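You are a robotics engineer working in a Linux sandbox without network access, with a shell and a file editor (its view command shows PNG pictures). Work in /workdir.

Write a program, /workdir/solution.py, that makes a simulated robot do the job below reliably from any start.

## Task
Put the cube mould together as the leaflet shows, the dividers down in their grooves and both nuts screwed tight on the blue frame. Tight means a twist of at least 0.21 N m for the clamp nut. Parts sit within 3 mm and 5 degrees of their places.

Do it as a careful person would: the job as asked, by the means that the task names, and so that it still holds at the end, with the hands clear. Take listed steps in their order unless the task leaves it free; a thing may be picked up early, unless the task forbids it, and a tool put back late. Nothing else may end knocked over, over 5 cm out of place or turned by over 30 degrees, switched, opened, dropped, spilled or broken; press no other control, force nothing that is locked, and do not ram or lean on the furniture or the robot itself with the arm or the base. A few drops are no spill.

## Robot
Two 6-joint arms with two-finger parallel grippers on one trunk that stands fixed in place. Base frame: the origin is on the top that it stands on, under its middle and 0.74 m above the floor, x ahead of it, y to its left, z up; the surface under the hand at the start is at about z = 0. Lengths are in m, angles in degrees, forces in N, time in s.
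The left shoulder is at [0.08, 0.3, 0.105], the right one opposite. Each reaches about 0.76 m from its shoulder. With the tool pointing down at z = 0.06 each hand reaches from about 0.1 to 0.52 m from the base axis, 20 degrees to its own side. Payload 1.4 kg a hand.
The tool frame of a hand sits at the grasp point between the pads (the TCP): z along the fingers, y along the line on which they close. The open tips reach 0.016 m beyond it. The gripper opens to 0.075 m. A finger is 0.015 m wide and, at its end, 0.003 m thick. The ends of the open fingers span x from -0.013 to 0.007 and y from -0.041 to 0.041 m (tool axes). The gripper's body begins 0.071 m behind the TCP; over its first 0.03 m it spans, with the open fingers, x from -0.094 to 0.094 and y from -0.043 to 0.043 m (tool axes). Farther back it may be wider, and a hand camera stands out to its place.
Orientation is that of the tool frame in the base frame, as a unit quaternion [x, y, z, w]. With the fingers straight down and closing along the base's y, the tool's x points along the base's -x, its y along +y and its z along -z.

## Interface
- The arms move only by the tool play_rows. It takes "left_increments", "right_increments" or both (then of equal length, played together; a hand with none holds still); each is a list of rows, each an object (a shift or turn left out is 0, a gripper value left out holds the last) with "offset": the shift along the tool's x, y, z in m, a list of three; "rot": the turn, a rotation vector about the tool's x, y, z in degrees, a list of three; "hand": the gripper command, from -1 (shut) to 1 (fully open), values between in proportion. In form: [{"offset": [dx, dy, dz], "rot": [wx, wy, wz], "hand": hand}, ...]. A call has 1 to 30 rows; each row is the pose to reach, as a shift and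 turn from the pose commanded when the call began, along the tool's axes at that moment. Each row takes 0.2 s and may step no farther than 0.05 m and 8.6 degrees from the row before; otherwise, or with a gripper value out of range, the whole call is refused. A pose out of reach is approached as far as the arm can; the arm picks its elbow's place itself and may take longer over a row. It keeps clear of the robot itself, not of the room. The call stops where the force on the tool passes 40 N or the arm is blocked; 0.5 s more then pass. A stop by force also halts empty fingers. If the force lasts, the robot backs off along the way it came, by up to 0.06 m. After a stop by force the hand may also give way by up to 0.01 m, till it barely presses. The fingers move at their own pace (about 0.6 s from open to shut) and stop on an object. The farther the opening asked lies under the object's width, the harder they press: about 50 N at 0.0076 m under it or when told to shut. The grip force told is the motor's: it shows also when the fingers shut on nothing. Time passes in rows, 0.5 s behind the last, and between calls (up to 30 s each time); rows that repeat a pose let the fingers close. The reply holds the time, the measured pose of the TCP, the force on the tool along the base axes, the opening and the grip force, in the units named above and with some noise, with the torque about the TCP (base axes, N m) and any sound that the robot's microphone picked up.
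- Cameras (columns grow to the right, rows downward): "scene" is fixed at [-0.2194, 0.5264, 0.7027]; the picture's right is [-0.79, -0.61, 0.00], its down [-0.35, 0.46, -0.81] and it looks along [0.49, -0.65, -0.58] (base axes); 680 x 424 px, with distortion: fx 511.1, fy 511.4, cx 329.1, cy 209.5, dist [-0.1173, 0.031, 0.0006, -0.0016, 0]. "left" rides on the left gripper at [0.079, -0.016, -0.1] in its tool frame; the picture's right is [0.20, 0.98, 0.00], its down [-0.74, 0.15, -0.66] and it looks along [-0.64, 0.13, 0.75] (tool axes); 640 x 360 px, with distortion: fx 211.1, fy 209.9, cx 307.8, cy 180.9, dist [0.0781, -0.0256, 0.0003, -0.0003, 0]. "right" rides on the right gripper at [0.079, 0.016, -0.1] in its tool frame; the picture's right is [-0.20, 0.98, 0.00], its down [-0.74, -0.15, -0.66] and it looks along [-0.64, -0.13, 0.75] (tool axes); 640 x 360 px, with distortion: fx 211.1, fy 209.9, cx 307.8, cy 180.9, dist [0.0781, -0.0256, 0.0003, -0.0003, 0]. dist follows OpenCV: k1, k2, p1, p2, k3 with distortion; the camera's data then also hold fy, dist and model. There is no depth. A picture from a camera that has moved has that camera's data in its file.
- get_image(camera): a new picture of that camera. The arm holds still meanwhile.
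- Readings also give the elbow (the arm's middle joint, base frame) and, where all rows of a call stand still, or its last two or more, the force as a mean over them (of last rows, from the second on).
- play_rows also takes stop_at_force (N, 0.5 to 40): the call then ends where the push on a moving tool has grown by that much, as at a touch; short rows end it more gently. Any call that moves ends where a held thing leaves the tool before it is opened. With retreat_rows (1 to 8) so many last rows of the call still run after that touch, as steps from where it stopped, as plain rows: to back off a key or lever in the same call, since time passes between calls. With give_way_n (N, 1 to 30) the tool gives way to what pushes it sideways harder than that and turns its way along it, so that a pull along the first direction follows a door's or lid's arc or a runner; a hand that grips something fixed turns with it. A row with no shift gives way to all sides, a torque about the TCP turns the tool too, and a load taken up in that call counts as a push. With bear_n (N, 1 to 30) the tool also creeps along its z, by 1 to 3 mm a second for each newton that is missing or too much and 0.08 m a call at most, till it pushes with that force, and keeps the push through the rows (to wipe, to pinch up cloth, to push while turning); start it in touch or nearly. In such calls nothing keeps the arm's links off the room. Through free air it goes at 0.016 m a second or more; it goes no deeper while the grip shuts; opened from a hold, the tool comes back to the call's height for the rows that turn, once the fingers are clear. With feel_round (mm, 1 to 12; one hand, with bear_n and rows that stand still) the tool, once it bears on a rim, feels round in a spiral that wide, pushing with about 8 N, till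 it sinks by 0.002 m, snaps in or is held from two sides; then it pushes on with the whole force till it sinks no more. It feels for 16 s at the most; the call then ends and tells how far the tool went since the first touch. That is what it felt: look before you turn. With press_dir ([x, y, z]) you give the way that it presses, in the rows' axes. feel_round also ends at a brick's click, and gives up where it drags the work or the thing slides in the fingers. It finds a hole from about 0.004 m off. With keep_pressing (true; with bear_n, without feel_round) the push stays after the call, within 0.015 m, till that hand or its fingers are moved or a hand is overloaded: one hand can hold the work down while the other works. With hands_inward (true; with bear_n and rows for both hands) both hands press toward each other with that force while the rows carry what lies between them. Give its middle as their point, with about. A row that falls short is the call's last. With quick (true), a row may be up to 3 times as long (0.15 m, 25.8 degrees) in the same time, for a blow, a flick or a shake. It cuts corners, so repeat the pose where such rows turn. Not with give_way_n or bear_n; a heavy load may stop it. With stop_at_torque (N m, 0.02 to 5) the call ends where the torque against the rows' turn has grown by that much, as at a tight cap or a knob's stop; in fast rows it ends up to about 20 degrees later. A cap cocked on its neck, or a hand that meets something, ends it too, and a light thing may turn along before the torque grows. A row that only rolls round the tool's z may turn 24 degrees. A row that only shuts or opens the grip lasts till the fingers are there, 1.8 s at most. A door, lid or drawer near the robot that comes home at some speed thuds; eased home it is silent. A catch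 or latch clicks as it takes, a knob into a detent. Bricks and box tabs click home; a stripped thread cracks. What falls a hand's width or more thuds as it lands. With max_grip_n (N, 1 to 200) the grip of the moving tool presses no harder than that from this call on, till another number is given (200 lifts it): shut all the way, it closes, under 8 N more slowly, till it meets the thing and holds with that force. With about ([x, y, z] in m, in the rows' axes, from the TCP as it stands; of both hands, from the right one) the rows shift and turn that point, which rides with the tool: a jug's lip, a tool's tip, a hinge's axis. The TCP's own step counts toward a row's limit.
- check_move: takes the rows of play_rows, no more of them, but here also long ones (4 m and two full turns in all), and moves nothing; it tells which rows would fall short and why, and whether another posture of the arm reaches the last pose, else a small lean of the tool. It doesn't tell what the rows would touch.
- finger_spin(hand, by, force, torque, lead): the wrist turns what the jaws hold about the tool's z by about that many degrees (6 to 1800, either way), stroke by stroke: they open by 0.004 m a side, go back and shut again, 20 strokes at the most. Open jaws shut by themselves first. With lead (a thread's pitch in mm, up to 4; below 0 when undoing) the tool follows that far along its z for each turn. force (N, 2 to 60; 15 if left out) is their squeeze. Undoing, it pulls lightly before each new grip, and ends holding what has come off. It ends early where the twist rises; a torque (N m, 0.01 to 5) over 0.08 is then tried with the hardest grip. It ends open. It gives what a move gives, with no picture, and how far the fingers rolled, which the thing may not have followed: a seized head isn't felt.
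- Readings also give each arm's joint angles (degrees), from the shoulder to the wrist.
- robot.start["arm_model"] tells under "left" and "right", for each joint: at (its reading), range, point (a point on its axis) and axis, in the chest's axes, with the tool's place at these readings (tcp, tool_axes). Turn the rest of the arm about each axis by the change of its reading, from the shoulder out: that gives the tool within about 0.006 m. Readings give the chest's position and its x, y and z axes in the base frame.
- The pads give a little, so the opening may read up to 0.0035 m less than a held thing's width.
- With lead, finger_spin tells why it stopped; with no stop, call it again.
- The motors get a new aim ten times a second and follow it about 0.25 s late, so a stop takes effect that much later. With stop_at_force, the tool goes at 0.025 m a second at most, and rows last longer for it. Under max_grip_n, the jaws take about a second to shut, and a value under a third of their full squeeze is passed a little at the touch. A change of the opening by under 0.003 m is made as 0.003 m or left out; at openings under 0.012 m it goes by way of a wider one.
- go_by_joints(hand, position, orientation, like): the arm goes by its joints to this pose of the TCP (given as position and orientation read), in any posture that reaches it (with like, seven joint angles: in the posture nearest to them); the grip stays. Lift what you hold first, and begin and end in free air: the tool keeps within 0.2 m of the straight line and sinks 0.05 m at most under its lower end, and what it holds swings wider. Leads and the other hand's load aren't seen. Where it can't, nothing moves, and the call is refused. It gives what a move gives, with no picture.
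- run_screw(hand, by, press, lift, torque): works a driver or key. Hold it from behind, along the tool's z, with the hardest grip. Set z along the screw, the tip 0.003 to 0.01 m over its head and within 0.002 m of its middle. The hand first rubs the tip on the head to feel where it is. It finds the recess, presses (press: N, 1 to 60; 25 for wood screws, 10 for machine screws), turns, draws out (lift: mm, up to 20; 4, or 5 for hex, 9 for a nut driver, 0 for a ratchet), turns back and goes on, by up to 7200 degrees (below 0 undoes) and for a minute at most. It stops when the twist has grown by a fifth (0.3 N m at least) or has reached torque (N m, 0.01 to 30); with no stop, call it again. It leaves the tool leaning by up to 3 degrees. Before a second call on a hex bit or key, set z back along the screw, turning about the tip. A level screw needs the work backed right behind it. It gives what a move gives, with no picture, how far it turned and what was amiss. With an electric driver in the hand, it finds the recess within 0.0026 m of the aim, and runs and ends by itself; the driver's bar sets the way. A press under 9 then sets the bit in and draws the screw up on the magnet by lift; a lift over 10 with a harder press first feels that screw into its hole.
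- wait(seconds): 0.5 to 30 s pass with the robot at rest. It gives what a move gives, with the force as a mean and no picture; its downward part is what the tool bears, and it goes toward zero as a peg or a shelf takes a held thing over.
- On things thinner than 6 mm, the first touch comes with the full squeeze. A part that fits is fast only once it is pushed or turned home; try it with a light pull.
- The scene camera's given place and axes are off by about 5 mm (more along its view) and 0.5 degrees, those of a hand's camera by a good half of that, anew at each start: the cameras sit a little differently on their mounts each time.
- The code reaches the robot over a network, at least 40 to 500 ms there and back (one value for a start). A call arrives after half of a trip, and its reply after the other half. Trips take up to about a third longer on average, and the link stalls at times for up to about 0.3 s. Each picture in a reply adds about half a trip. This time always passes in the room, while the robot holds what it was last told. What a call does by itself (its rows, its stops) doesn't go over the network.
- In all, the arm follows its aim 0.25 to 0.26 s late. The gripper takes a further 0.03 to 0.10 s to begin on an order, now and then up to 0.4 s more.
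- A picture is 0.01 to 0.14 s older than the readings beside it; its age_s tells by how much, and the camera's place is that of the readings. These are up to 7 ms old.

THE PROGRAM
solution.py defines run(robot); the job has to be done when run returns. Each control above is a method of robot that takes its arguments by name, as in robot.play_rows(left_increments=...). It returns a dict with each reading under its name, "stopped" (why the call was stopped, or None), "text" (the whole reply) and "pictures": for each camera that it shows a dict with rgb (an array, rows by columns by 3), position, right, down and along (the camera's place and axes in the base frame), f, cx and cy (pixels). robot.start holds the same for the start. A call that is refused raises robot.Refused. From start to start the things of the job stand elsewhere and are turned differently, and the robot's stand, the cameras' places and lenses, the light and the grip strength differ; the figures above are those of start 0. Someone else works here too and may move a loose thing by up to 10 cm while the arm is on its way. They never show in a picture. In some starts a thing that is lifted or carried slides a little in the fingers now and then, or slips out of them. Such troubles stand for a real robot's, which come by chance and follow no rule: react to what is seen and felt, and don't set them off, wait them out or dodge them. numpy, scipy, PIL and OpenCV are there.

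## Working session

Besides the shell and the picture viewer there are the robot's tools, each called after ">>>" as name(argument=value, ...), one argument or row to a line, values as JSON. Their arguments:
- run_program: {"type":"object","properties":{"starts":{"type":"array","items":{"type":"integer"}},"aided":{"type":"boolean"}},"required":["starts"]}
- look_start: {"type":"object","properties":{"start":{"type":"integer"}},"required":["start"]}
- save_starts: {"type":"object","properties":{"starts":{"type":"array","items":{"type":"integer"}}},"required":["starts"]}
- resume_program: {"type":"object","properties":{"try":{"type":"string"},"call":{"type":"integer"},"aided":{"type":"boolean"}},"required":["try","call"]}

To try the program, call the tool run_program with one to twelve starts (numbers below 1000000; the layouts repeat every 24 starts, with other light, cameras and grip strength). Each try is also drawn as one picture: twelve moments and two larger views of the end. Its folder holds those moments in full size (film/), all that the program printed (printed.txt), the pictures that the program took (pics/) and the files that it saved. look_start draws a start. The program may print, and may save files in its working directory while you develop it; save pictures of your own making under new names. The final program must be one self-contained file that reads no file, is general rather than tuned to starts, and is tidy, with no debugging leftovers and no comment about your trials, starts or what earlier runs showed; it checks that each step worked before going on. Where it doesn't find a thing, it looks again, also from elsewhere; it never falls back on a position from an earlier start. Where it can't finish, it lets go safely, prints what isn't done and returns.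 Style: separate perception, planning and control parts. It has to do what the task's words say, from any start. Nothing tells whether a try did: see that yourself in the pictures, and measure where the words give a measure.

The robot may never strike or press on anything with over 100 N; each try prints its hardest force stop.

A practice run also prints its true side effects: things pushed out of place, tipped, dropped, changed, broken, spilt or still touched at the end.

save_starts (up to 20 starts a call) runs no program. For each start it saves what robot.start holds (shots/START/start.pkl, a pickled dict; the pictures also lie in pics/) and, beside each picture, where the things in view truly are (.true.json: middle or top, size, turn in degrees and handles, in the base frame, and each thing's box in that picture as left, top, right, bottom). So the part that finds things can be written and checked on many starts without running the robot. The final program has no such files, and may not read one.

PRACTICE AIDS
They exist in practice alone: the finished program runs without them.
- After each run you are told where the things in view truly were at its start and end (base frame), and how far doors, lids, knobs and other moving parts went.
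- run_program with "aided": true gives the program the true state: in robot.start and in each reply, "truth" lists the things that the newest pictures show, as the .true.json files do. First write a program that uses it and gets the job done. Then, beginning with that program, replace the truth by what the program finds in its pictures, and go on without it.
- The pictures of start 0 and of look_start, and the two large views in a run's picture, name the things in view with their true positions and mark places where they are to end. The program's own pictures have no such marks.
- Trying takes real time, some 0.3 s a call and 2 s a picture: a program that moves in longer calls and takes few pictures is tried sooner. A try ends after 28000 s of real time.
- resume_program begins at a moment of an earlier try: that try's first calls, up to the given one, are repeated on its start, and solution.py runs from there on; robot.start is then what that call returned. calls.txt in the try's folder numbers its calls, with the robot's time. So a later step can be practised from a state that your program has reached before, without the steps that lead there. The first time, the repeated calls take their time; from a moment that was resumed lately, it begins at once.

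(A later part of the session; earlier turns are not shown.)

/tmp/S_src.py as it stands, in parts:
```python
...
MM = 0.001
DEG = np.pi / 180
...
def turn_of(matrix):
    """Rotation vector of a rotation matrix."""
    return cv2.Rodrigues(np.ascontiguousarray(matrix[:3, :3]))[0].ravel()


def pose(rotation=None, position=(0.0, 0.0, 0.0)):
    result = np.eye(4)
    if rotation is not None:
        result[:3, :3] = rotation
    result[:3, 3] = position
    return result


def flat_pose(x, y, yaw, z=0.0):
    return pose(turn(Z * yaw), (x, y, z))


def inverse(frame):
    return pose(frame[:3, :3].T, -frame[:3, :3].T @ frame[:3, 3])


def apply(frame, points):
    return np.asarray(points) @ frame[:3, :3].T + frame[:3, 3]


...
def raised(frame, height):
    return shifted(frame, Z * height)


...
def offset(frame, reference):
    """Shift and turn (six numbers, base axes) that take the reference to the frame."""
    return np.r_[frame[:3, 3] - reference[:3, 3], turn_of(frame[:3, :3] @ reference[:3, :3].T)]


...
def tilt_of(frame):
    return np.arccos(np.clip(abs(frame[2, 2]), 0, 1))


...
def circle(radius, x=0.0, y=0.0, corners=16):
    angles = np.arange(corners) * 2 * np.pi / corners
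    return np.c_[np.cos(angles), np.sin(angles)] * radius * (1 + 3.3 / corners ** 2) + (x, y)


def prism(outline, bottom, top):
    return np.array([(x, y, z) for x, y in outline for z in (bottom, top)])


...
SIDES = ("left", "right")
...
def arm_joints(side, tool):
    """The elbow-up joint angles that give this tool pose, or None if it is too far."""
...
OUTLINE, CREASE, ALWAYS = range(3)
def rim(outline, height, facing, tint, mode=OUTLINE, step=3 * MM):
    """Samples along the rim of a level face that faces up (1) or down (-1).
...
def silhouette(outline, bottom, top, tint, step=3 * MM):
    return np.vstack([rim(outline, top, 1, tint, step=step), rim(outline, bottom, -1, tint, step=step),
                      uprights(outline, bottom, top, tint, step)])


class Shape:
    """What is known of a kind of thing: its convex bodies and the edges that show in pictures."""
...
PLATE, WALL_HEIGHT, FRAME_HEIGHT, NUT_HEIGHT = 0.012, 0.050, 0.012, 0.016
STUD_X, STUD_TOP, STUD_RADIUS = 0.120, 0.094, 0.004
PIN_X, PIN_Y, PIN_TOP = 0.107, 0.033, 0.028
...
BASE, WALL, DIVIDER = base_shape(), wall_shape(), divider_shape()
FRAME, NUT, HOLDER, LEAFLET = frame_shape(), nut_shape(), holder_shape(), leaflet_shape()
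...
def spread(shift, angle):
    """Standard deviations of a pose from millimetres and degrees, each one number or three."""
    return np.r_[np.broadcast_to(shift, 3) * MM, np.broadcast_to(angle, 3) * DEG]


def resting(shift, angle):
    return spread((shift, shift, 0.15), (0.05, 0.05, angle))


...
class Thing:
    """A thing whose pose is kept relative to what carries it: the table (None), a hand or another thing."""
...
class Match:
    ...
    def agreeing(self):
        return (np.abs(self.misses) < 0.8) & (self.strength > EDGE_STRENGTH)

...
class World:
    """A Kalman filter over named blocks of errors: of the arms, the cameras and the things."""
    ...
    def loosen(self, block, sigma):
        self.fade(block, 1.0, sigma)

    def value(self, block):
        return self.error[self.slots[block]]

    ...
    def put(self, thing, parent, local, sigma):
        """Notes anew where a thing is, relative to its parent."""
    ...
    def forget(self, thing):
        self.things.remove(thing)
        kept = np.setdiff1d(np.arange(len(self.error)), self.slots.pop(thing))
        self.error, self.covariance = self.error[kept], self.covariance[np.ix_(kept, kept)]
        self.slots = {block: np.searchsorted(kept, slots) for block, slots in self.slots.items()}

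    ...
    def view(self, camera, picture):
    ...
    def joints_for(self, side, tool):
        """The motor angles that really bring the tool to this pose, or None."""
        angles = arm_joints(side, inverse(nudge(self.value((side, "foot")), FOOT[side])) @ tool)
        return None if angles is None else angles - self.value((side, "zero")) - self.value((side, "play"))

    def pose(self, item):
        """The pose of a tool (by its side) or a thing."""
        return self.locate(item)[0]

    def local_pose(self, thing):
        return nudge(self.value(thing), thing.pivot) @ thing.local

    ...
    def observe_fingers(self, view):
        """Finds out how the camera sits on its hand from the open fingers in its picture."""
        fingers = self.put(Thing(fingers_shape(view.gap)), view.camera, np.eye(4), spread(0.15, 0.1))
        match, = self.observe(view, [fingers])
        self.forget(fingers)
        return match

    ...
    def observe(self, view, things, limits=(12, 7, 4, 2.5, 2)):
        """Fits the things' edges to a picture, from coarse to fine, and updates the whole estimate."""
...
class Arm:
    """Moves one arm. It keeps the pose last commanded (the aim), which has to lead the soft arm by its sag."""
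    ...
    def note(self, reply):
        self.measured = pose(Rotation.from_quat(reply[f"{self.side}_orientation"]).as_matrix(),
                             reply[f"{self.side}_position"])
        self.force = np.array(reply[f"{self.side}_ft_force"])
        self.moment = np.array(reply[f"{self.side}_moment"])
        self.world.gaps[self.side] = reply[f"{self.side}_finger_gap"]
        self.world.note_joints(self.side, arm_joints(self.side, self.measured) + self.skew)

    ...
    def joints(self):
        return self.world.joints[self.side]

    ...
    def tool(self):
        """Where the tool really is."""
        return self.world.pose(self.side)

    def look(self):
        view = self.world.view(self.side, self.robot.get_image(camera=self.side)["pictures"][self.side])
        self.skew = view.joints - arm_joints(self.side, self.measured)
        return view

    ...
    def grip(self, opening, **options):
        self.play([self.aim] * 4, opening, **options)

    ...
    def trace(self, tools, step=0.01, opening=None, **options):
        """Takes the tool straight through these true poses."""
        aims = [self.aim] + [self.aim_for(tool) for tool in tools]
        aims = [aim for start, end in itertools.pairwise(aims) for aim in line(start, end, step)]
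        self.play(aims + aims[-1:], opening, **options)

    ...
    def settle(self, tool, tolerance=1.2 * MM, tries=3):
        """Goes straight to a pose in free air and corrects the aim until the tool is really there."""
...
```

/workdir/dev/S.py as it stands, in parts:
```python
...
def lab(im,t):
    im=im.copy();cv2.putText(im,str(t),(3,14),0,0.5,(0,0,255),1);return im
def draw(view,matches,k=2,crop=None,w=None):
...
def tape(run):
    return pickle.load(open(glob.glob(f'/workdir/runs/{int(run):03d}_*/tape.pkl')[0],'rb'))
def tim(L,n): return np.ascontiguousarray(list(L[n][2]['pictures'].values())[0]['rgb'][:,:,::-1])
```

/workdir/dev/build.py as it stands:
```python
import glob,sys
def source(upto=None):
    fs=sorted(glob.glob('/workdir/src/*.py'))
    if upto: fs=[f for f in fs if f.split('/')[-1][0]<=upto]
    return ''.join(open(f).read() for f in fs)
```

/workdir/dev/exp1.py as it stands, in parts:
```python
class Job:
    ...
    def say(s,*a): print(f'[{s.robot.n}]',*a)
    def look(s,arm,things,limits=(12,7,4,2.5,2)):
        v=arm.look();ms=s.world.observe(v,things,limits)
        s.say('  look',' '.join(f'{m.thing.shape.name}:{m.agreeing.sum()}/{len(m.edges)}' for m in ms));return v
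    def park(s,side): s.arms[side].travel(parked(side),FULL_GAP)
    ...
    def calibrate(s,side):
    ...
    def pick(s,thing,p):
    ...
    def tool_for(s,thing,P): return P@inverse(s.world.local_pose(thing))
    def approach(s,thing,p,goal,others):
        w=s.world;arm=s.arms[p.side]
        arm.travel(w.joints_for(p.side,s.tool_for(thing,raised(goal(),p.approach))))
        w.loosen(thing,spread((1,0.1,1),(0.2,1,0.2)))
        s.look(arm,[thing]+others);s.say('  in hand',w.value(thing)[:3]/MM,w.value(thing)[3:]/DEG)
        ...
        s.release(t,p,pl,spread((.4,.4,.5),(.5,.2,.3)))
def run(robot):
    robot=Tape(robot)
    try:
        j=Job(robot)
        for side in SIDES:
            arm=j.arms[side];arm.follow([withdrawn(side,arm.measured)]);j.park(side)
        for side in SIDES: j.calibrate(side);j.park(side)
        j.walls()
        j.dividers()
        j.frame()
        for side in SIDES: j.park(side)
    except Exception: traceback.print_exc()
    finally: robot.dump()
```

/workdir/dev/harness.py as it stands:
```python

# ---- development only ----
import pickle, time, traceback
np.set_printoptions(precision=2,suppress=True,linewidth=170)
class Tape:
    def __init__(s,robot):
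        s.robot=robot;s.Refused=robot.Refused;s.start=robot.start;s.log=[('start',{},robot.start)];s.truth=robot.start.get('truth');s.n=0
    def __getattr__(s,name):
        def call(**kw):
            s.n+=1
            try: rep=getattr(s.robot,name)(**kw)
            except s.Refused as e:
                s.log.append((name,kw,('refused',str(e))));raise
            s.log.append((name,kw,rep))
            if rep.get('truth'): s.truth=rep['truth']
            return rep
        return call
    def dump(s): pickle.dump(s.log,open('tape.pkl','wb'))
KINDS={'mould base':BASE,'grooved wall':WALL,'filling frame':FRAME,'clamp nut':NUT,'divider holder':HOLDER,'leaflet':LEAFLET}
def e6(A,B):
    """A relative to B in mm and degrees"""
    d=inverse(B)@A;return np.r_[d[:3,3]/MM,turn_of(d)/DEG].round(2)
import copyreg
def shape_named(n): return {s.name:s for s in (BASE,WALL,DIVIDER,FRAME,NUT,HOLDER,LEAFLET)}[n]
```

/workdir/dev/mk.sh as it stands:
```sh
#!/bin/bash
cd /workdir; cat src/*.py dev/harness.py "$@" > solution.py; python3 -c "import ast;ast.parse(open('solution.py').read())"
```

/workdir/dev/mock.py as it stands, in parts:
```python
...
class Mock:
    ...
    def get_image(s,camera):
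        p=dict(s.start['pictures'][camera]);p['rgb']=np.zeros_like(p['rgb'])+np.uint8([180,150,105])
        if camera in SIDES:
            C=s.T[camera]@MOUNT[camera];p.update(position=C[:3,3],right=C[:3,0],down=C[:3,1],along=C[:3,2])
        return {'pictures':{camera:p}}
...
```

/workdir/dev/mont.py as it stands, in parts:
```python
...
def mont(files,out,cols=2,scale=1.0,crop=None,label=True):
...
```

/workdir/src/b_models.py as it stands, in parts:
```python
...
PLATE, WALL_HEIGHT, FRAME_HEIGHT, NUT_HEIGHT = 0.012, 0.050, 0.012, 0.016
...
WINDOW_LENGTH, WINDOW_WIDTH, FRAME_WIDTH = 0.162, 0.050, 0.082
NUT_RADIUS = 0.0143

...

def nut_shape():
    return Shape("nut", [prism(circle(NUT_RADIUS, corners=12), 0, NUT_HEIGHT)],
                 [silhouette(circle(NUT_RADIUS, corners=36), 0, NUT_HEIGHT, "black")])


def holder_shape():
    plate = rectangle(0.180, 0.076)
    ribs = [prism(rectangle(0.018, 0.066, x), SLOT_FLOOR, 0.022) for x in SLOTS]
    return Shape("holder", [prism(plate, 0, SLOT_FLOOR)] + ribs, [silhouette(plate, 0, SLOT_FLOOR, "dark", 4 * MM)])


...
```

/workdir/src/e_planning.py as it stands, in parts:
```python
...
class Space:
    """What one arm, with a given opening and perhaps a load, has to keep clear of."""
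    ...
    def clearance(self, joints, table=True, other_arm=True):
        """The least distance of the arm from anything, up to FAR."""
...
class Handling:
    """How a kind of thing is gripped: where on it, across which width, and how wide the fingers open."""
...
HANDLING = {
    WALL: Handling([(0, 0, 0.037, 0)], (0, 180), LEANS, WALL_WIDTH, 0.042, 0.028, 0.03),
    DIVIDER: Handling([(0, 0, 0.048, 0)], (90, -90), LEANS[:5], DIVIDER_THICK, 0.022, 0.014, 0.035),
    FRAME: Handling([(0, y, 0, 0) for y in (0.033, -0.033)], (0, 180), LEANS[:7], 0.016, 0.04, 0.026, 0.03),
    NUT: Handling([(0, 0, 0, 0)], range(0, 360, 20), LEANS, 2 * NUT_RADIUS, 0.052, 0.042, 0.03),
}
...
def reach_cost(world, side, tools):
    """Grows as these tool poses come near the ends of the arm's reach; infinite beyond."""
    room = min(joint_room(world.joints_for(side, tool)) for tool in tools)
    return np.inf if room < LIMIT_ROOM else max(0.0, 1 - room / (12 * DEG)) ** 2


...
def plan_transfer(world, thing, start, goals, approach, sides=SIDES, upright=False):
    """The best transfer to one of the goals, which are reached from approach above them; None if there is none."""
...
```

View /workdir/start0/pics/000_scene.png

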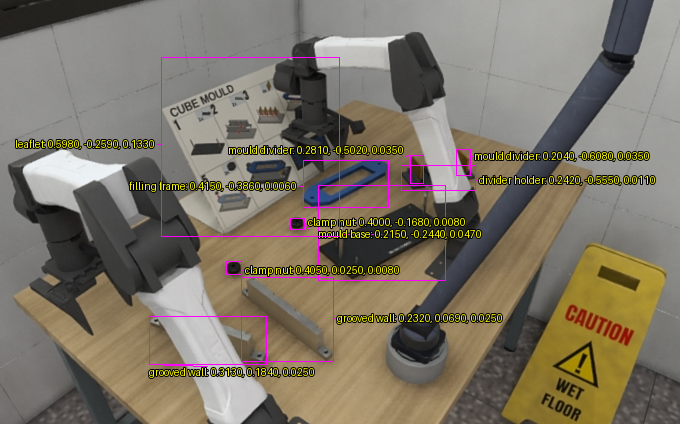

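```bash
cd /workdir && cat dev/mont.py && cat > /tmp/a.py <<'E'
exec(open('/workdir/dev/S.py').read())
L=tape(10)
ims=[]
for n in (11,20,25,30,32,34,50,58,66,68,70,72):
    im=tim(L,n);ims.append(lab(im,n))
cv2.imwrite('/workdir/pics/m.png',np.vstack([np.hstack(ims[i:i+3]) for i in range(0,12,3)]))
E
python3 /tmp/a.py
```

```text
import sys,cv2,numpy as np
def mont(files,out,cols=2,scale=1.0,crop=None,label=True):
    ims=[]
    for f in files:
        im=cv2.imread(f) if isinstance(f,str) else f
        if crop: im=im[crop[1]:crop[3],crop[0]:crop[2]]
        if scale!=1: im=cv2.resize(im,None,fx=scale,fy=scale,interpolation=cv2.INTER_CUBIC if scale>1 else cv2.INTER_AREA)
        im=im.copy()
        if isinstance(f,str) and label: cv2.putText(im,f.split('/')[-1][:-4],(3,14),0,0.45,(0,0,255),1)
        ims.append(im)
    h=max(i.shape[0] for i in ims);w=max(i.shape[1] for i in ims)
    ims=[cv2.copyMakeBorder(i,0,h-i.shape[0],0,w-i.shape[1],0) for i in ims]
    while len(ims)%cols: ims.append(np.zeros_like(ims[0]))
    cv2.imwrite(out,np.vstack([np.hstack(ims[i:i+cols]) for i in range(0,len(ims),cols)]))
if __name__=='__main__':
    mont(sys.argv[4:],sys.argv[1],int(sys.argv[2]),float(sys.argv[3]))
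```

View /workdir/pics/m.png

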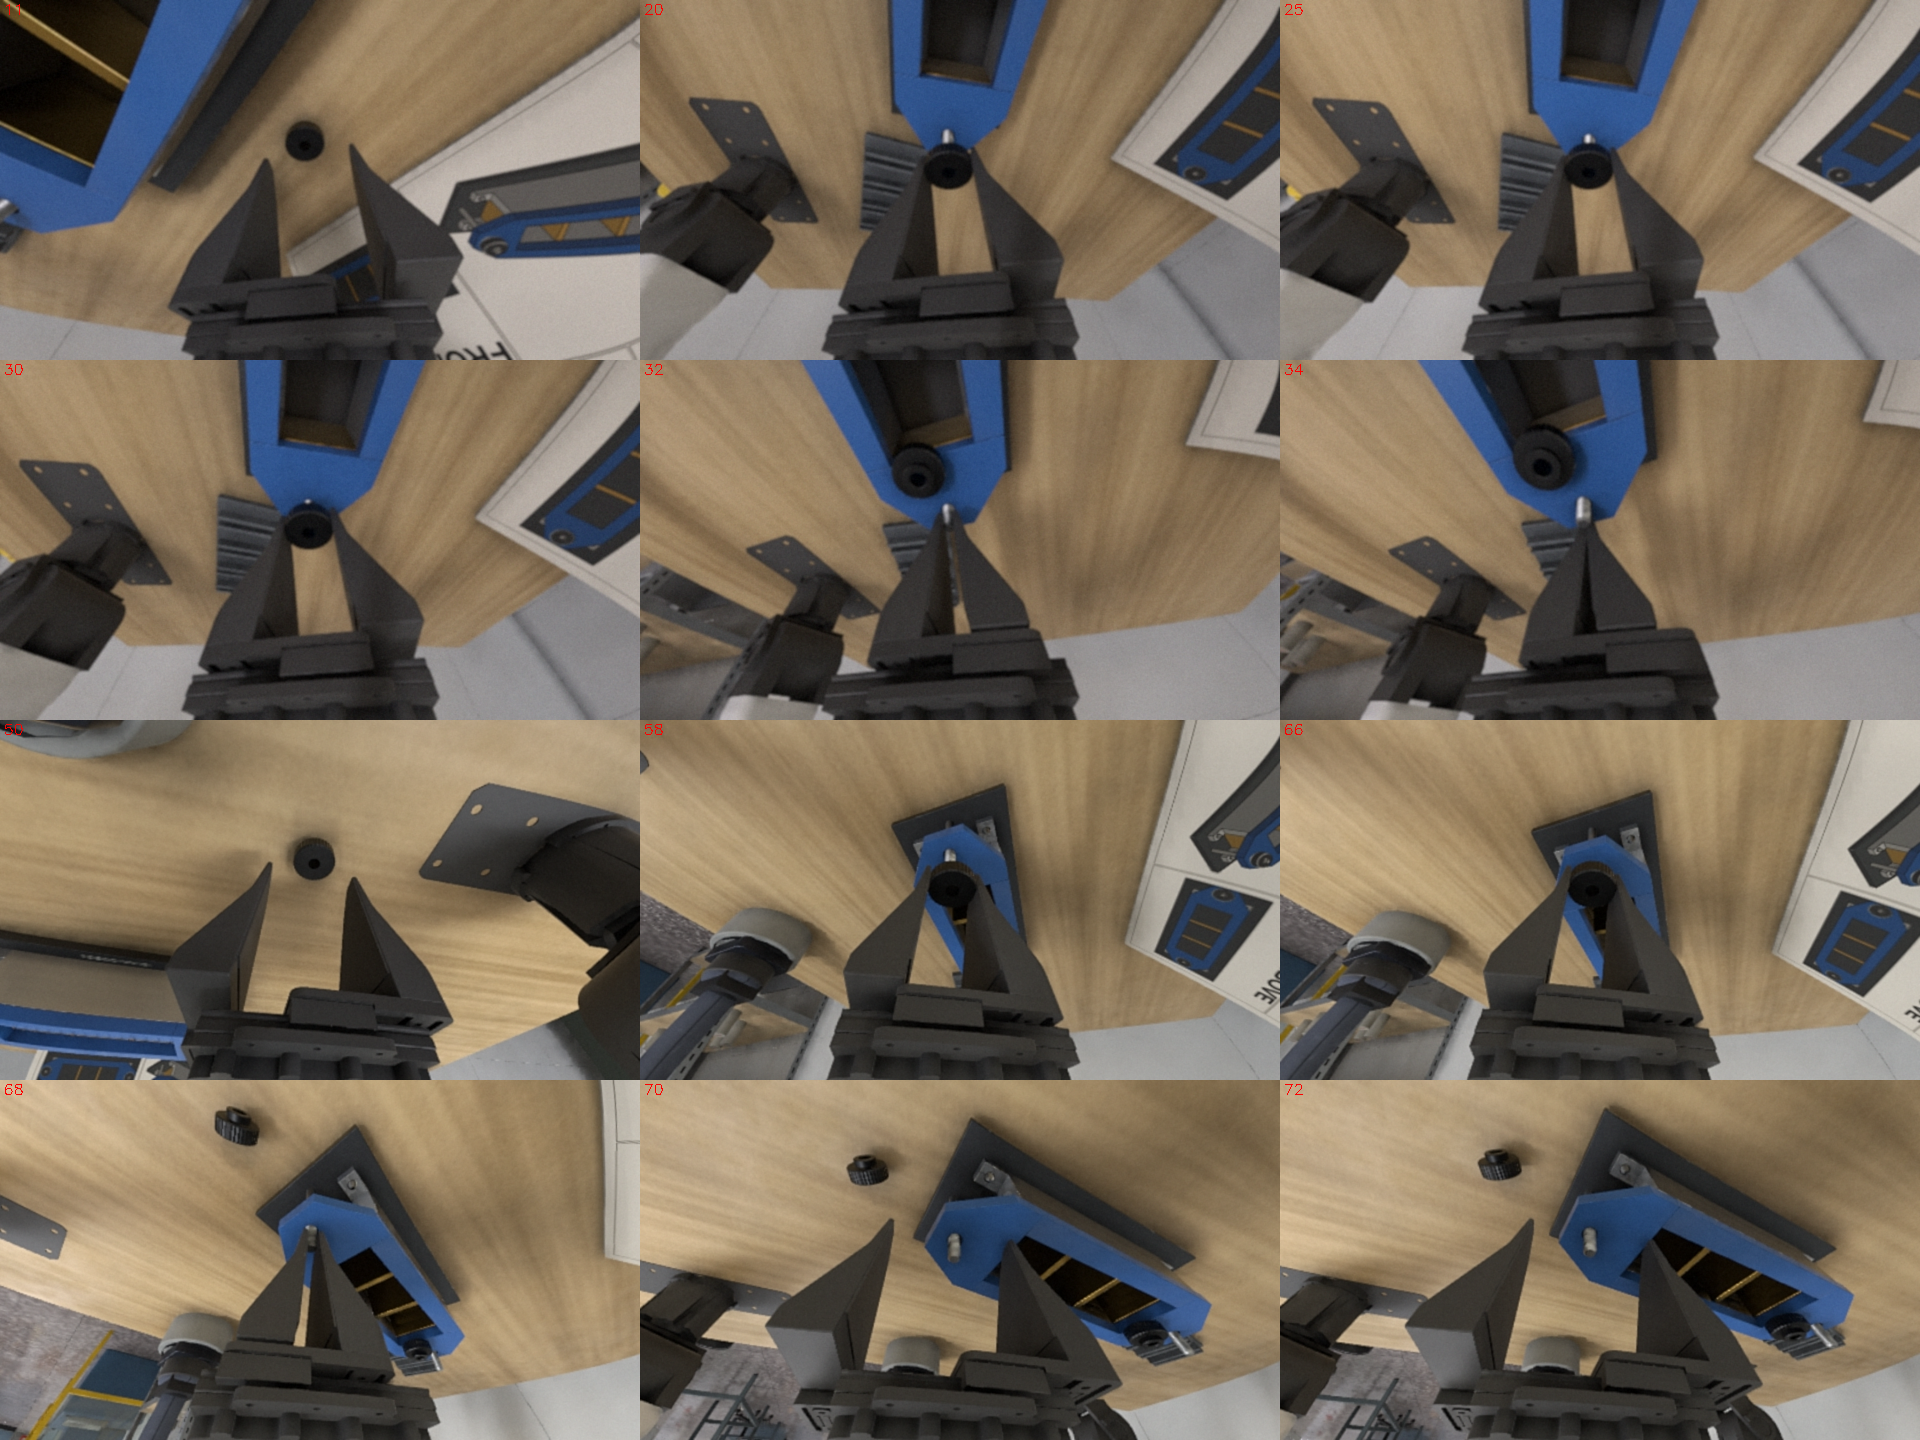

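```bash
cd /workdir && cat > /tmp/a.py <<'E'
exec(open('/workdir/dev/S.py').read())
L=tape(10)
ims=[]
for n,c in ((11,(304,141)),(20,(308,160)),(30,(308,160)),(32,(285,120)),(34,(275,110)),(50,(314,140)),(58,(311,160)),(66,(311,160)),(68,(236,48)),(70,(226,90)),(72,(220,85)),(72,(315,162))):
    im=tim(L,n)[max(c[1]-45,0):max(c[1]-45,0)+90,c[0]-45:c[0]+45]
    im=((im/255.)**0.5*255).astype(np.uint8)
    ims.append(lab(cv2.resize(im,None,fx=4.4,fy=4.4,interpolation=cv2.INTER_CUBIC),n))
cv2.imwrite('/workdir/pics/m.png',np.vstack([np.hstack(ims[i:i+4]) for i in range(0,12,4)]))
E
python3 /tmp/a.py
```

```text
(no output)
```

View /workdir/pics/m.png

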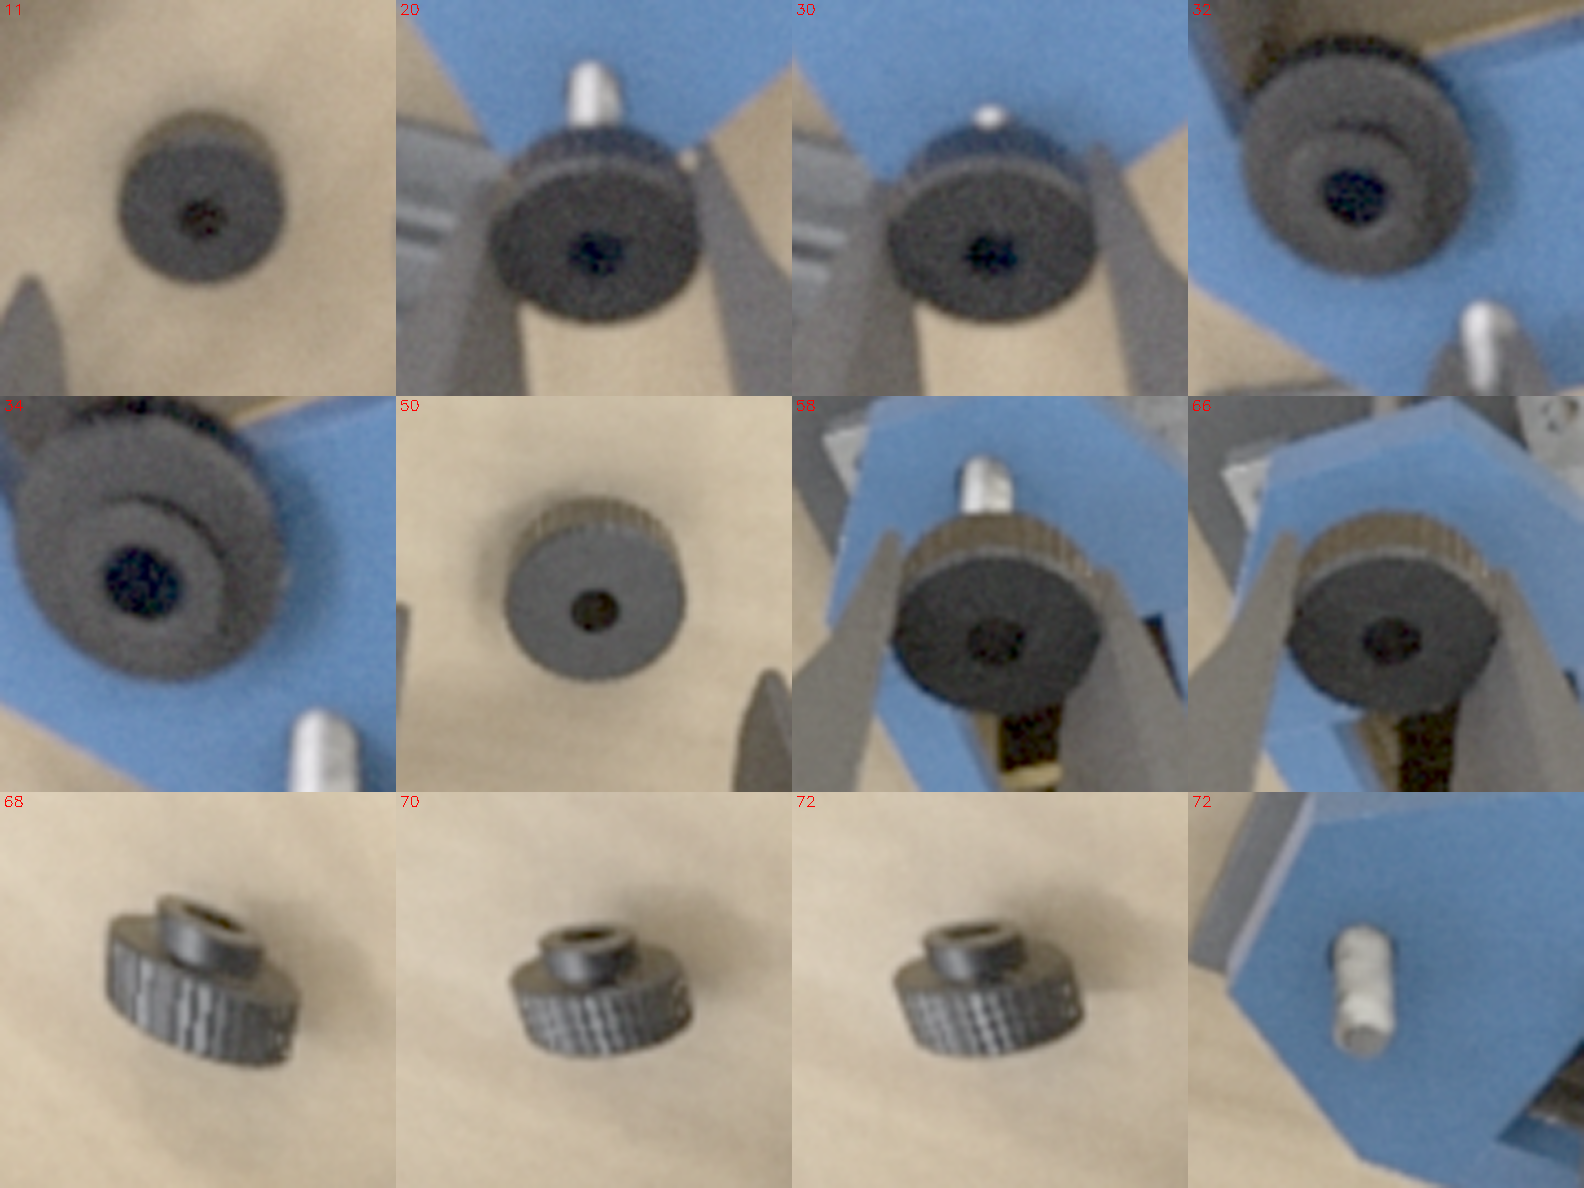

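```bash
cd /workdir && cat > /tmp/a.py <<'E'
exec(open('/workdir/dev/S.py').read())
L=tape(10)
def nut_shape(R=0.0143,h0=0.006,top=0.016,hole=True):
    e=[silhouette(circle(R,corners=36)/(1+3.3/36**2),h0,top,"black"),silhouette(circle(0.0075,corners=18),0,h0,"black")]
    if hole: e.append(rim(circle(0.0035,corners=12),top,1,"black",CREASE,1.5*MM))
    return Shape("nut",[prism(circle(R,corners=12),h0,top),prism(circle(0.0075,corners=8),0,h0)],e)
class R: start=L[0][2]
def e6(A,B):
    d=inverse(B)@A;return np.r_[d[:3,3]/MM,turn_of(d)/DEG].round(2)
def go(NUT,show=False):
    w=World();arms={s:Arm(R,w,s) for s in SIDES}
    base=w.put(Thing(BASE),None,flat_pose(.304,-.065,-95*DEG),resting(1,.5))
    parts=[w.put(Thing(WALL),base,pl,resting(.3,.2)) for pl in (flat_pose(0,PIN_Y,0,PLATE),flat_pose(0,-PIN_Y,np.pi,PLATE))]
    fr=w.put(Thing(FRAME),base,flat_pose(0,0,0,0.062),resting(.4,.2))
    nuts={'right':w.put(Thing(NUT),None,flat_pose(.409,-.094,0),resting(1,.5)),'left':w.put(Thing(NUT),None,flat_pose(.091,.116,0),resting(1,.5))}
    ims=[]
    for n in range(1,68):
        name,kw,rep=L[n]
        side='right' if n<39 else 'left';arm=arms[side];nut=nuts[side]
        if name=='get_image':
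            v=w.view(side,rep['pictures'][side]);arm.skew=v.joints-arm_joints(side,arm.measured)
            if n in (2,4,6,8,41,43,45,47): w.observe(v,[base],(35,22,12,7,4,2.5,2) if n in(2,4,41,43) else (12,7,4,2.5,2));w.observe_fingers(v)
            elif n in (11,50):
                P=w.pose(nut);ms=w.observe(v,[nut]);print(n,'table',e6(w.pose(nut),P),ms[0].agreeing.sum(),len(ms[0].edges));ims.append(draw(v,ms,4,(100,100)))
            elif n in (20,25,30,58,61,66):
                w.loosen(nut,spread((.3,.1,.3),(.2,1,.2)))
                ms=w.observe(v,[nut,base,fr]);print(n,'hand',w.local_pose(nut)[:3,3]/MM,w.value(nut)[3:]/DEG,ms[0].agreeing.sum(),len(ms[0].edges));ims.append(draw(v,ms,4,(100,100)))
        else:
            for a in arms.values(): a.note(rep)
            if n in (17,55):
                loc=inverse(arm.tool)@w.pose(nut);print(n,'grasp',loc[:3,3]/MM,'tool z',arm.tool[2,3]/MM);loc[1,3]=0
                w.put(nut,side,loc,spread((1,0.3,1),(0.4,1,0.4)))
            if n==31: w.forget(nut)
        if 25<=n<=30 or 61<=n<=66:
            p=apply(inverse(w.pose(base)),w.pose(nut)[:3,3]);print('   ',n,((p-(np.sign(p[0])*STUD_X,0,STUD_TOP))/MM).round(2),arm.force)
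    if show: mont(ims,'/workdir/pics/m.png',4)
go(nut_shape(),True)
E
python3 /tmp/a.py
```

```text
11 table [-0.2   0.05  0.   -0.   -0.   -0.01] 47 52
17 grasp [-0.2891  2.145  16.4627] tool z 16.487956629637825
20 hand [ 1.1509  0.2163 17.5009] [-0.0267  0.1071 -0.0008] 26 36
25 hand [ 1.4803  0.2526 17.2865] [-0.0721  0.8369 -0.0013] 27 36
    25 [-5.54 -1.35  8.32] [ 0.3 -0.3 -0.9]
    26 [-6.24 -1.36  5.54] [ 0.2 -1.1  0.3]
    27 [-5.74 -1.82  2.55] [ 0.7  1.3 -0.5]
    28 [-6.29 -1.48  0.93] [ 0.6 -0.3  2.4]
    29 [-6.3  -1.38  0.73] [1.9 1.1 3.8]
30 hand [ 1.6048  0.2745 17.2392] [-0.0863  1.2396 -0.0013] 27 36
    30 [-5.93 -1.44  0.85] [1.9 1.1 3.8]
50 table [-0.72  0.24  0.02  0.    0.    0.04] 49 52
55 grasp [ 1.19   -1.8386 16.2851] tool z 16.298676119312415
58 hand [ 1.7721 -0.1172 17.136 ] [ 0.0004  0.5158 -0.0047] 19 35
61 hand [ 1.8015 -0.106  17.1881] [-0.0008  0.6516 -0.0041] 18 35
    61 [-6.63  1.6  10.34] [ 0.  -0.5 -0.5]
    62 [-7.39  2.23  6.4 ] [-2.3  2.3 -1.8]
    63 [-6.84  2.78  4.88] [-0.2 -0.1  0.7]
    64 [-7.47  1.95  0.74] [-0.6  0.9 -0.1]
    65 [-7.34  2.06  0.66] [ 1.4 -1.6  3.1]
66 hand [ 1.8192 -0.1139 17.2588] [ 0.0197  0.9224 -0.005 ] 20 35
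    66 [-7.6   1.85  0.91] [ 1.4 -1.6  3.1]
```

View /workdir/pics/m.png

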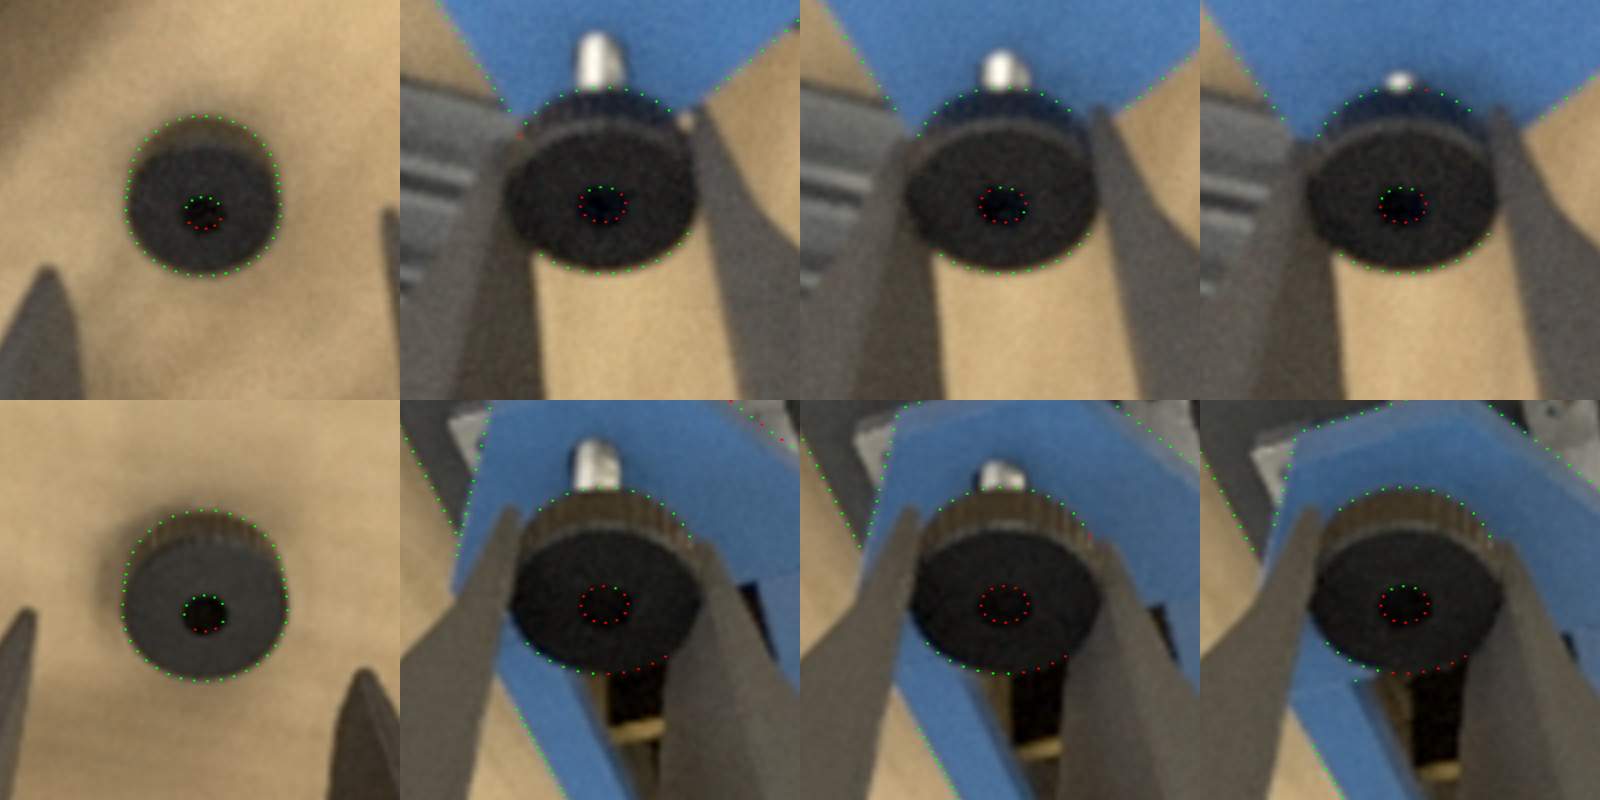

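```bash
cd /workdir && python3 - <<'E'
import re
p='src/b_models.py';s=open(p).read()
old=s[s.index('def nut_shape():'):s.index('def holder_shape')]
new='''def nut_shape():
    """A knurled disc that stands on a narrow hub."""
    return Shape("nut", [prism(circle(NUT_RADIUS, corners=12), HUB_HEIGHT, NUT_HEIGHT),
                         prism(circle(HUB_RADIUS, corners=8), 0, HUB_HEIGHT)],
                 [silhouette(circle(NUT_RADIUS, corners=36), HUB_HEIGHT, NUT_HEIGHT, "black"),
                  silhouette(circle(HUB_RADIUS, corners=18), 0, HUB_HEIGHT, "black")])


'''
s=s.replace(old,new).replace('NUT_RADIUS = 0.0143','NUT_RADIUS, HUB_RADIUS, HUB_HEIGHT = 0.0143, 0.0075, 0.006')
open(p,'w').write(s)
p='src/e_planning.py';s=open(p).read()
s=s.replace('NUT: Handling([(0, 0, 0, 0)]','NUT: Handling([(0, 0, 0.02, 0)]')
open(p,'w').write(s)
s=open('dev/exp1.py').read()
s=s[:s.index('def run(robot):')]
s+='''
def run(robot):
    robot=Tape(robot)
    T=lambda n,x,y,a: dict(name=n,centre=[x,y,0],yaw=a)
    robot.start['truth']=[T('mould base',.304,-.065,-95),T('clamp nut',.409,-.094,0),T('clamp nut',.091,.116,0),T('divider holder',.217,-.32,-103),T('leaflet',.601,-.037,-93)]
    try:
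        j=Job(robot);w=j.world
        for d in j.th['divider']: w.forget(d)
        parts=[w.put(Thing(WALL),j.base,pl,resting(.3,.2)) for pl in (flat_pose(0,PIN_Y,0,PLATE),flat_pose(0,-PIN_Y,np.pi,PLATE))]
        fr=w.put(Thing(FRAME),j.base,flat_pose(0,0,0,0.062),resting(.4,.2))
        for side,n in zip(('right','left'),j.th['nut']):
            j.calibrate(side);arm=j.arms[side];h=HANDLING[NUT]
            x=max((-STUD_X,STUD_X),key=lambda x:apply(w.pose(j.base),(x,0,0))[1]*(1 if side=='left' else -1))
            p=plan_transfer(w,n,w.pose(n),[w.pose(j.base)@flat_pose(x,0,a*DEG,0.078) for a in range(0,360,30)],0.028,[side],True)
            j.pick(n,p)
            at=lambda a,z=0:w.pose(j.base)@flat_pose(x,0,a*DEG,STUD_TOP+z)
            sp=Space(w,side,0.045,[n])
            ok=[a for a in range(-180,180,4) if reach_cost(w,side,[j.tool_for(n,at(a,0.012))])<0.6 and sp.clearance(w.joints_for(side,j.tool_for(n,at(a,0.012))))>0.008]
            ok.sort(key=lambda a:-w.joints_for(side,j.tool_for(n,at(a,0.012)))[5])
            a0=ok[0];span=4*(len(ok)-1);j.say('start',a0,'span',span)
            p.approach=0.012
            j.approach(n,p,lambda:at(a0),[j.base,fr])
            arm.settle(j.tool_for(n,at(a0,0.004)))
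            def state(tag): 
                e=offset(w.pose(n),at(a0));j.say(tag,e[:3]/MM,'tilt',round(tilt_of(w.pose(n))/DEG,1),'roll',round(arm.joints[5]/DEG,1),arm.force,arm.moment,arm.gap)
            j.look(arm,[n,j.base,fr]);state('above');j.say(w.local_pose(n)[:3,3]/MM)
            for z in (0,-3,-6):
                arm.trace([j.tool_for(n,at(a0,z*MM))],0.002);state(f'down {z}')
            j.look(arm,[n,j.base,fr]);state('looked')
            for k in range(1,5):
                arm.trace([j.tool_for(n,at(a0-span/4*(k-1+u),-0.006)) for u in np.arange(1,9)/8],0.04);state(f'turn {k}')
            j.look(arm,[n,j.base,fr]);state('looked')
            for z in (0,3,6):
                arm.trace([j.tool_for(n,at(a0-span,z*MM))],0.002);state(f'pull {z}')
            j.look(arm,[n,j.base,fr]);state('looked')
            if w.pose(n)[2,3]>STUD_TOP+0.003:
                j.say('not engaged');arm.trace([j.tool_for(n,at(a0-span,0.02))]);j.park(side);continue
            arm.trace([j.tool_for(n,at(a0-span,-0.002))],0.002);state('rest')
            if side=='right':
                for k in range(6):
                    z=-0.002-k*span/360*0.00125
                    arm.grip(0.042)
                    arm.trace([j.tool_for(n,at(a,z)) for a in np.linspace(a0-span,a0,int(span/7))[1:]],0.04);state('back')
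                    arm.grip(0,max_grip_n=15);state('shut')
                    arm.trace([j.tool_for(n,at(a,z)) for a in np.linspace(a0,a0-span,int(span/7))[1:]],0.04);state('forth')
                    w.loosen(n,spread((1,.1,1.5),(.2,1,.2)));j.look(arm,[n,j.base,fr]);state('looked')
                    j.say([t['centre'] for t in robot.truth if t['name']=='clamp nut'])
            else:
                arm.grip(0.042)
                arm.trace([j.tool_for(n,at(a,-0.002)) for a in np.linspace(a0-span,a0,int(span/7))[1:]],0.04);state('back')
                for k in range(2):
                    r=robot.finger_spin(hand=side,by=720,lead=1.25,torque=0.3)
                    arm.note(r);arm.aim=arm.measured
                    j.say('spin',{k:v for k,v in r.items() if not k.startswith(('left_','right_','chest','text','truth','pictures'))});state('spun')
                    robot.get_image(camera=side);j.say([t['centre'] for t in robot.truth if t['name']=='clamp nut'])
            arm.grip(0.045,max_grip_n=200);w.put(n,j.base,flat_pose(x,0,0,0.088),resting(1,1));arm.trace([raised(arm.tool,0.03)]);j.park(side)
    except Exception: traceback.print_exc()
    finally: robot.dump()
'''
open('dev/exp3.py','w').write(s)
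E
dev/mk.sh dev/exp3.py
```

```text
(no output)
```

>>> resume_program(
  try="009_start7",
  call=259,
  aided=true,
)

```text
start 7: the program ran to its end; ended at 803 s after 87 calls; force stops 0; side effects: none; picture: runs/011_start7/film.png
truly, at the start (base frame, m): mould base middle [0.304, -0.065, 0.047], turned -95.0 degrees; grooved wall middle [0.232, 0.256, 0.025], turned 85.0 degrees; grooved wall middle [0.44, 0.267, 0.025], turned -4.0 degrees; mould divider middle [0.232, -0.255, 0.035], turned -103.0 degrees; mould divider middle [0.222, -0.298, 0.035], turned -103.0 degrees; mould divider middle [0.212, -0.341, 0.035], turned -103.0 degrees; mould divider middle [0.202, -0.384, 0.035], turned -103.0 degrees; filling frame middle [0.374, -0.45, 0.006], turned -92.0 degrees; clamp nut middle [0.409, -0.094, 0.008], turned 112.0 degrees; clamp nut middle [0.091, 0.116, 0.008], turned 162.0 degrees; divider holder middle [0.217, -0.32, 0.011], turned -103.0 degrees; leaflet middle [0.601, -0.037, 0.133], turned -93.0 degrees
truly, at the end (base frame, m): mould base middle [0.304, -0.065, 0.047], turned -95.0 degrees; grooved wall middle [0.271, -0.062, 0.037], turned 85.0 degrees; grooved wall middle [0.337, -0.068, 0.037], turned -95.0 degrees; mould divider middle [0.306, -0.037, 0.037], turned -95.0 degrees; mould divider middle [0.301, -0.093, 0.037], turned -95.0 degrees; mould divider middle [0.296, -0.149, 0.037], turned -95.0 degrees; filling frame middle [0.304, -0.066, 0.068], turned 85.0 degrees; clamp nut middle [0.279, -0.224, 0.008], turned -152.0 degrees; clamp nut middle [0.314, 0.054, 0.089], turned -66.0 degrees; divider holder middle [0.217, -0.32, 0.011], turned -103.0 degrees
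2
[54]   shut 0.0288 [ 0.25 -0.42  1.28  0.31  0.06  0.07] [-0.3  0.2  0.3]
[55]   lifted 0.0288 sag [ 0.1  -1.5   1.55] [-0.27 -0.11  0.01] [ 0.1 -0.2 -1.3] [-0.03 -0.01 -0.03]
[55] start -12 span 240
[58]   look nut:23/23 base:6/6 frame:81/81
[58]   in hand [-0.24 -0.06 -0.05] [-0.01  0.76  0.01]
[62]   look nut:23/23 base:2/2 frame:76/76
[62] above [0.75 0.17 4.55] tilt 0.3 roll 114.7 [ 0.3 -0.4  0.6] [-0.02  0.02  0.  ] 0.0288
[62] [-3.11 -0.08 18.6 ]
[63] down 0 [ 0.97 -0.66  0.82] tilt 0.4 roll 114.9 [ 1.1  0.9 -0.2] [-0.03  0.01 -0.04] 0.0288
[64] down -3 [-0.65  0.33 -2.87] tilt 0.2 roll 114.9 [-1.1  0.6 -0.5] [-0.01  0.05 -0.03] 0.0288
[65] down -6 [-0.13 -0.39 -5.73] tilt 0.3 roll 114.7 [ 0.   0.2 -0.3] [-0.05  0.01  0.01] 0.0288
[66]   look nut:23/23 base:0/0 frame:76/76
[66] looked [ 0.22 -0.48 -5.68] tilt 0.4 roll 114.9 [ 0.   0.2 -0.3] [-0.05  0.01  0.01] 0.0288
[67] turn 1 [-1.44  0.58 -7.62] tilt 0.6 roll 55.7 [-1.2  0.4 -0.8] [0.07 0.02 0.03] 0.0288
[68] turn 2 [-1.06  1.45 -8.04] tilt 0.6 roll 1.3 [-3.7  3.5 -2.4] [-0.05 -0.01  0.04] 0.0288
[69] turn 3 [ -1.18   1.61 -10.31] tilt 1.4 roll -53.4 [0.5 0.  0.4] [-0.02 -0.01  0.  ] 0.0288
[70] turn 4 [-0.73  0.63 -9.78] tilt 0.8 roll -113.3 [-0.1  2.9 -1.9] [-0.03  0.05  0.05] 0.0288
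[71]   look nut:21/23 base:108/116 frame:167/176
[71] looked [ 0.8  -0.24 -9.14] tilt 1.1 roll -113.5 [-0.1  2.9 -1.9] [-0.03  0.05  0.05] 0.0288
[72] pull 0 [ 1.32  0.2  -3.6 ] tilt 0.5 roll -113.4 [ 0.8 -0.8  0.4] [ 0.06 -0.03 -0.02] 0.0288
[73] pull 3 [ 1.02  0.39 -2.8 ] tilt 0.5 roll -113.4 [ 0.  -0.6  0.3] [ 0.   -0.02  0.  ] 0.0288
[74] pull 6 [1.08 0.78 0.37] tilt 0.5 roll -113.5 [-0.8 -0.1 -0.3] [ 0.02 -0.06  0.02] 0.0288
[75]   look nut:22/23 base:108/117 frame:174/182
[75] looked [ 0.92 -0.23  0.44] tilt 0.5 roll -113.5 [-0.8 -0.1 -0.3] [ 0.02 -0.06  0.02] 0.0288
[76] rest [ 1.71  0.07 -3.85] tilt 0.3 roll -113.5 [-1.7  1.8 -1.5] [-0.01  0.    0.04] 0.0288
[79] back [ 1.67 -0.74 -4.4 ] tilt 0.0 roll 114.6 [ 1.  -0.6  0.3] [ 0.02 -0.01 -0.01] 0.0418
[80] spin {'stopped': None, 'clock': 713.9, 'fingers rolled': 247.0, 'strokes': 5}
[80] spun [ -1.38   0.21 -12.93] tilt 2.8 roll -111.3 [-1.3  0.8 -1.3] [-0.01  0.01  0.02] 0.0749
[81] [[0.279, -0.224, 0.008], [0.314, 0.054, 0.089]]
[82] spin {'stopped': None, 'clock': 787.9, 'fingers rolled': 3.0, 'strokes': 3}
[82] spun [ -2.08   0.12 -18.36] tilt 4.4 roll -116.1 [ 0.4 -0.3  1.9] [0.06 0.03 0.11] 0.0749
[83] [[0.279, -0.224, 0.008], [0.314, 0.054, 0.089]]
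```

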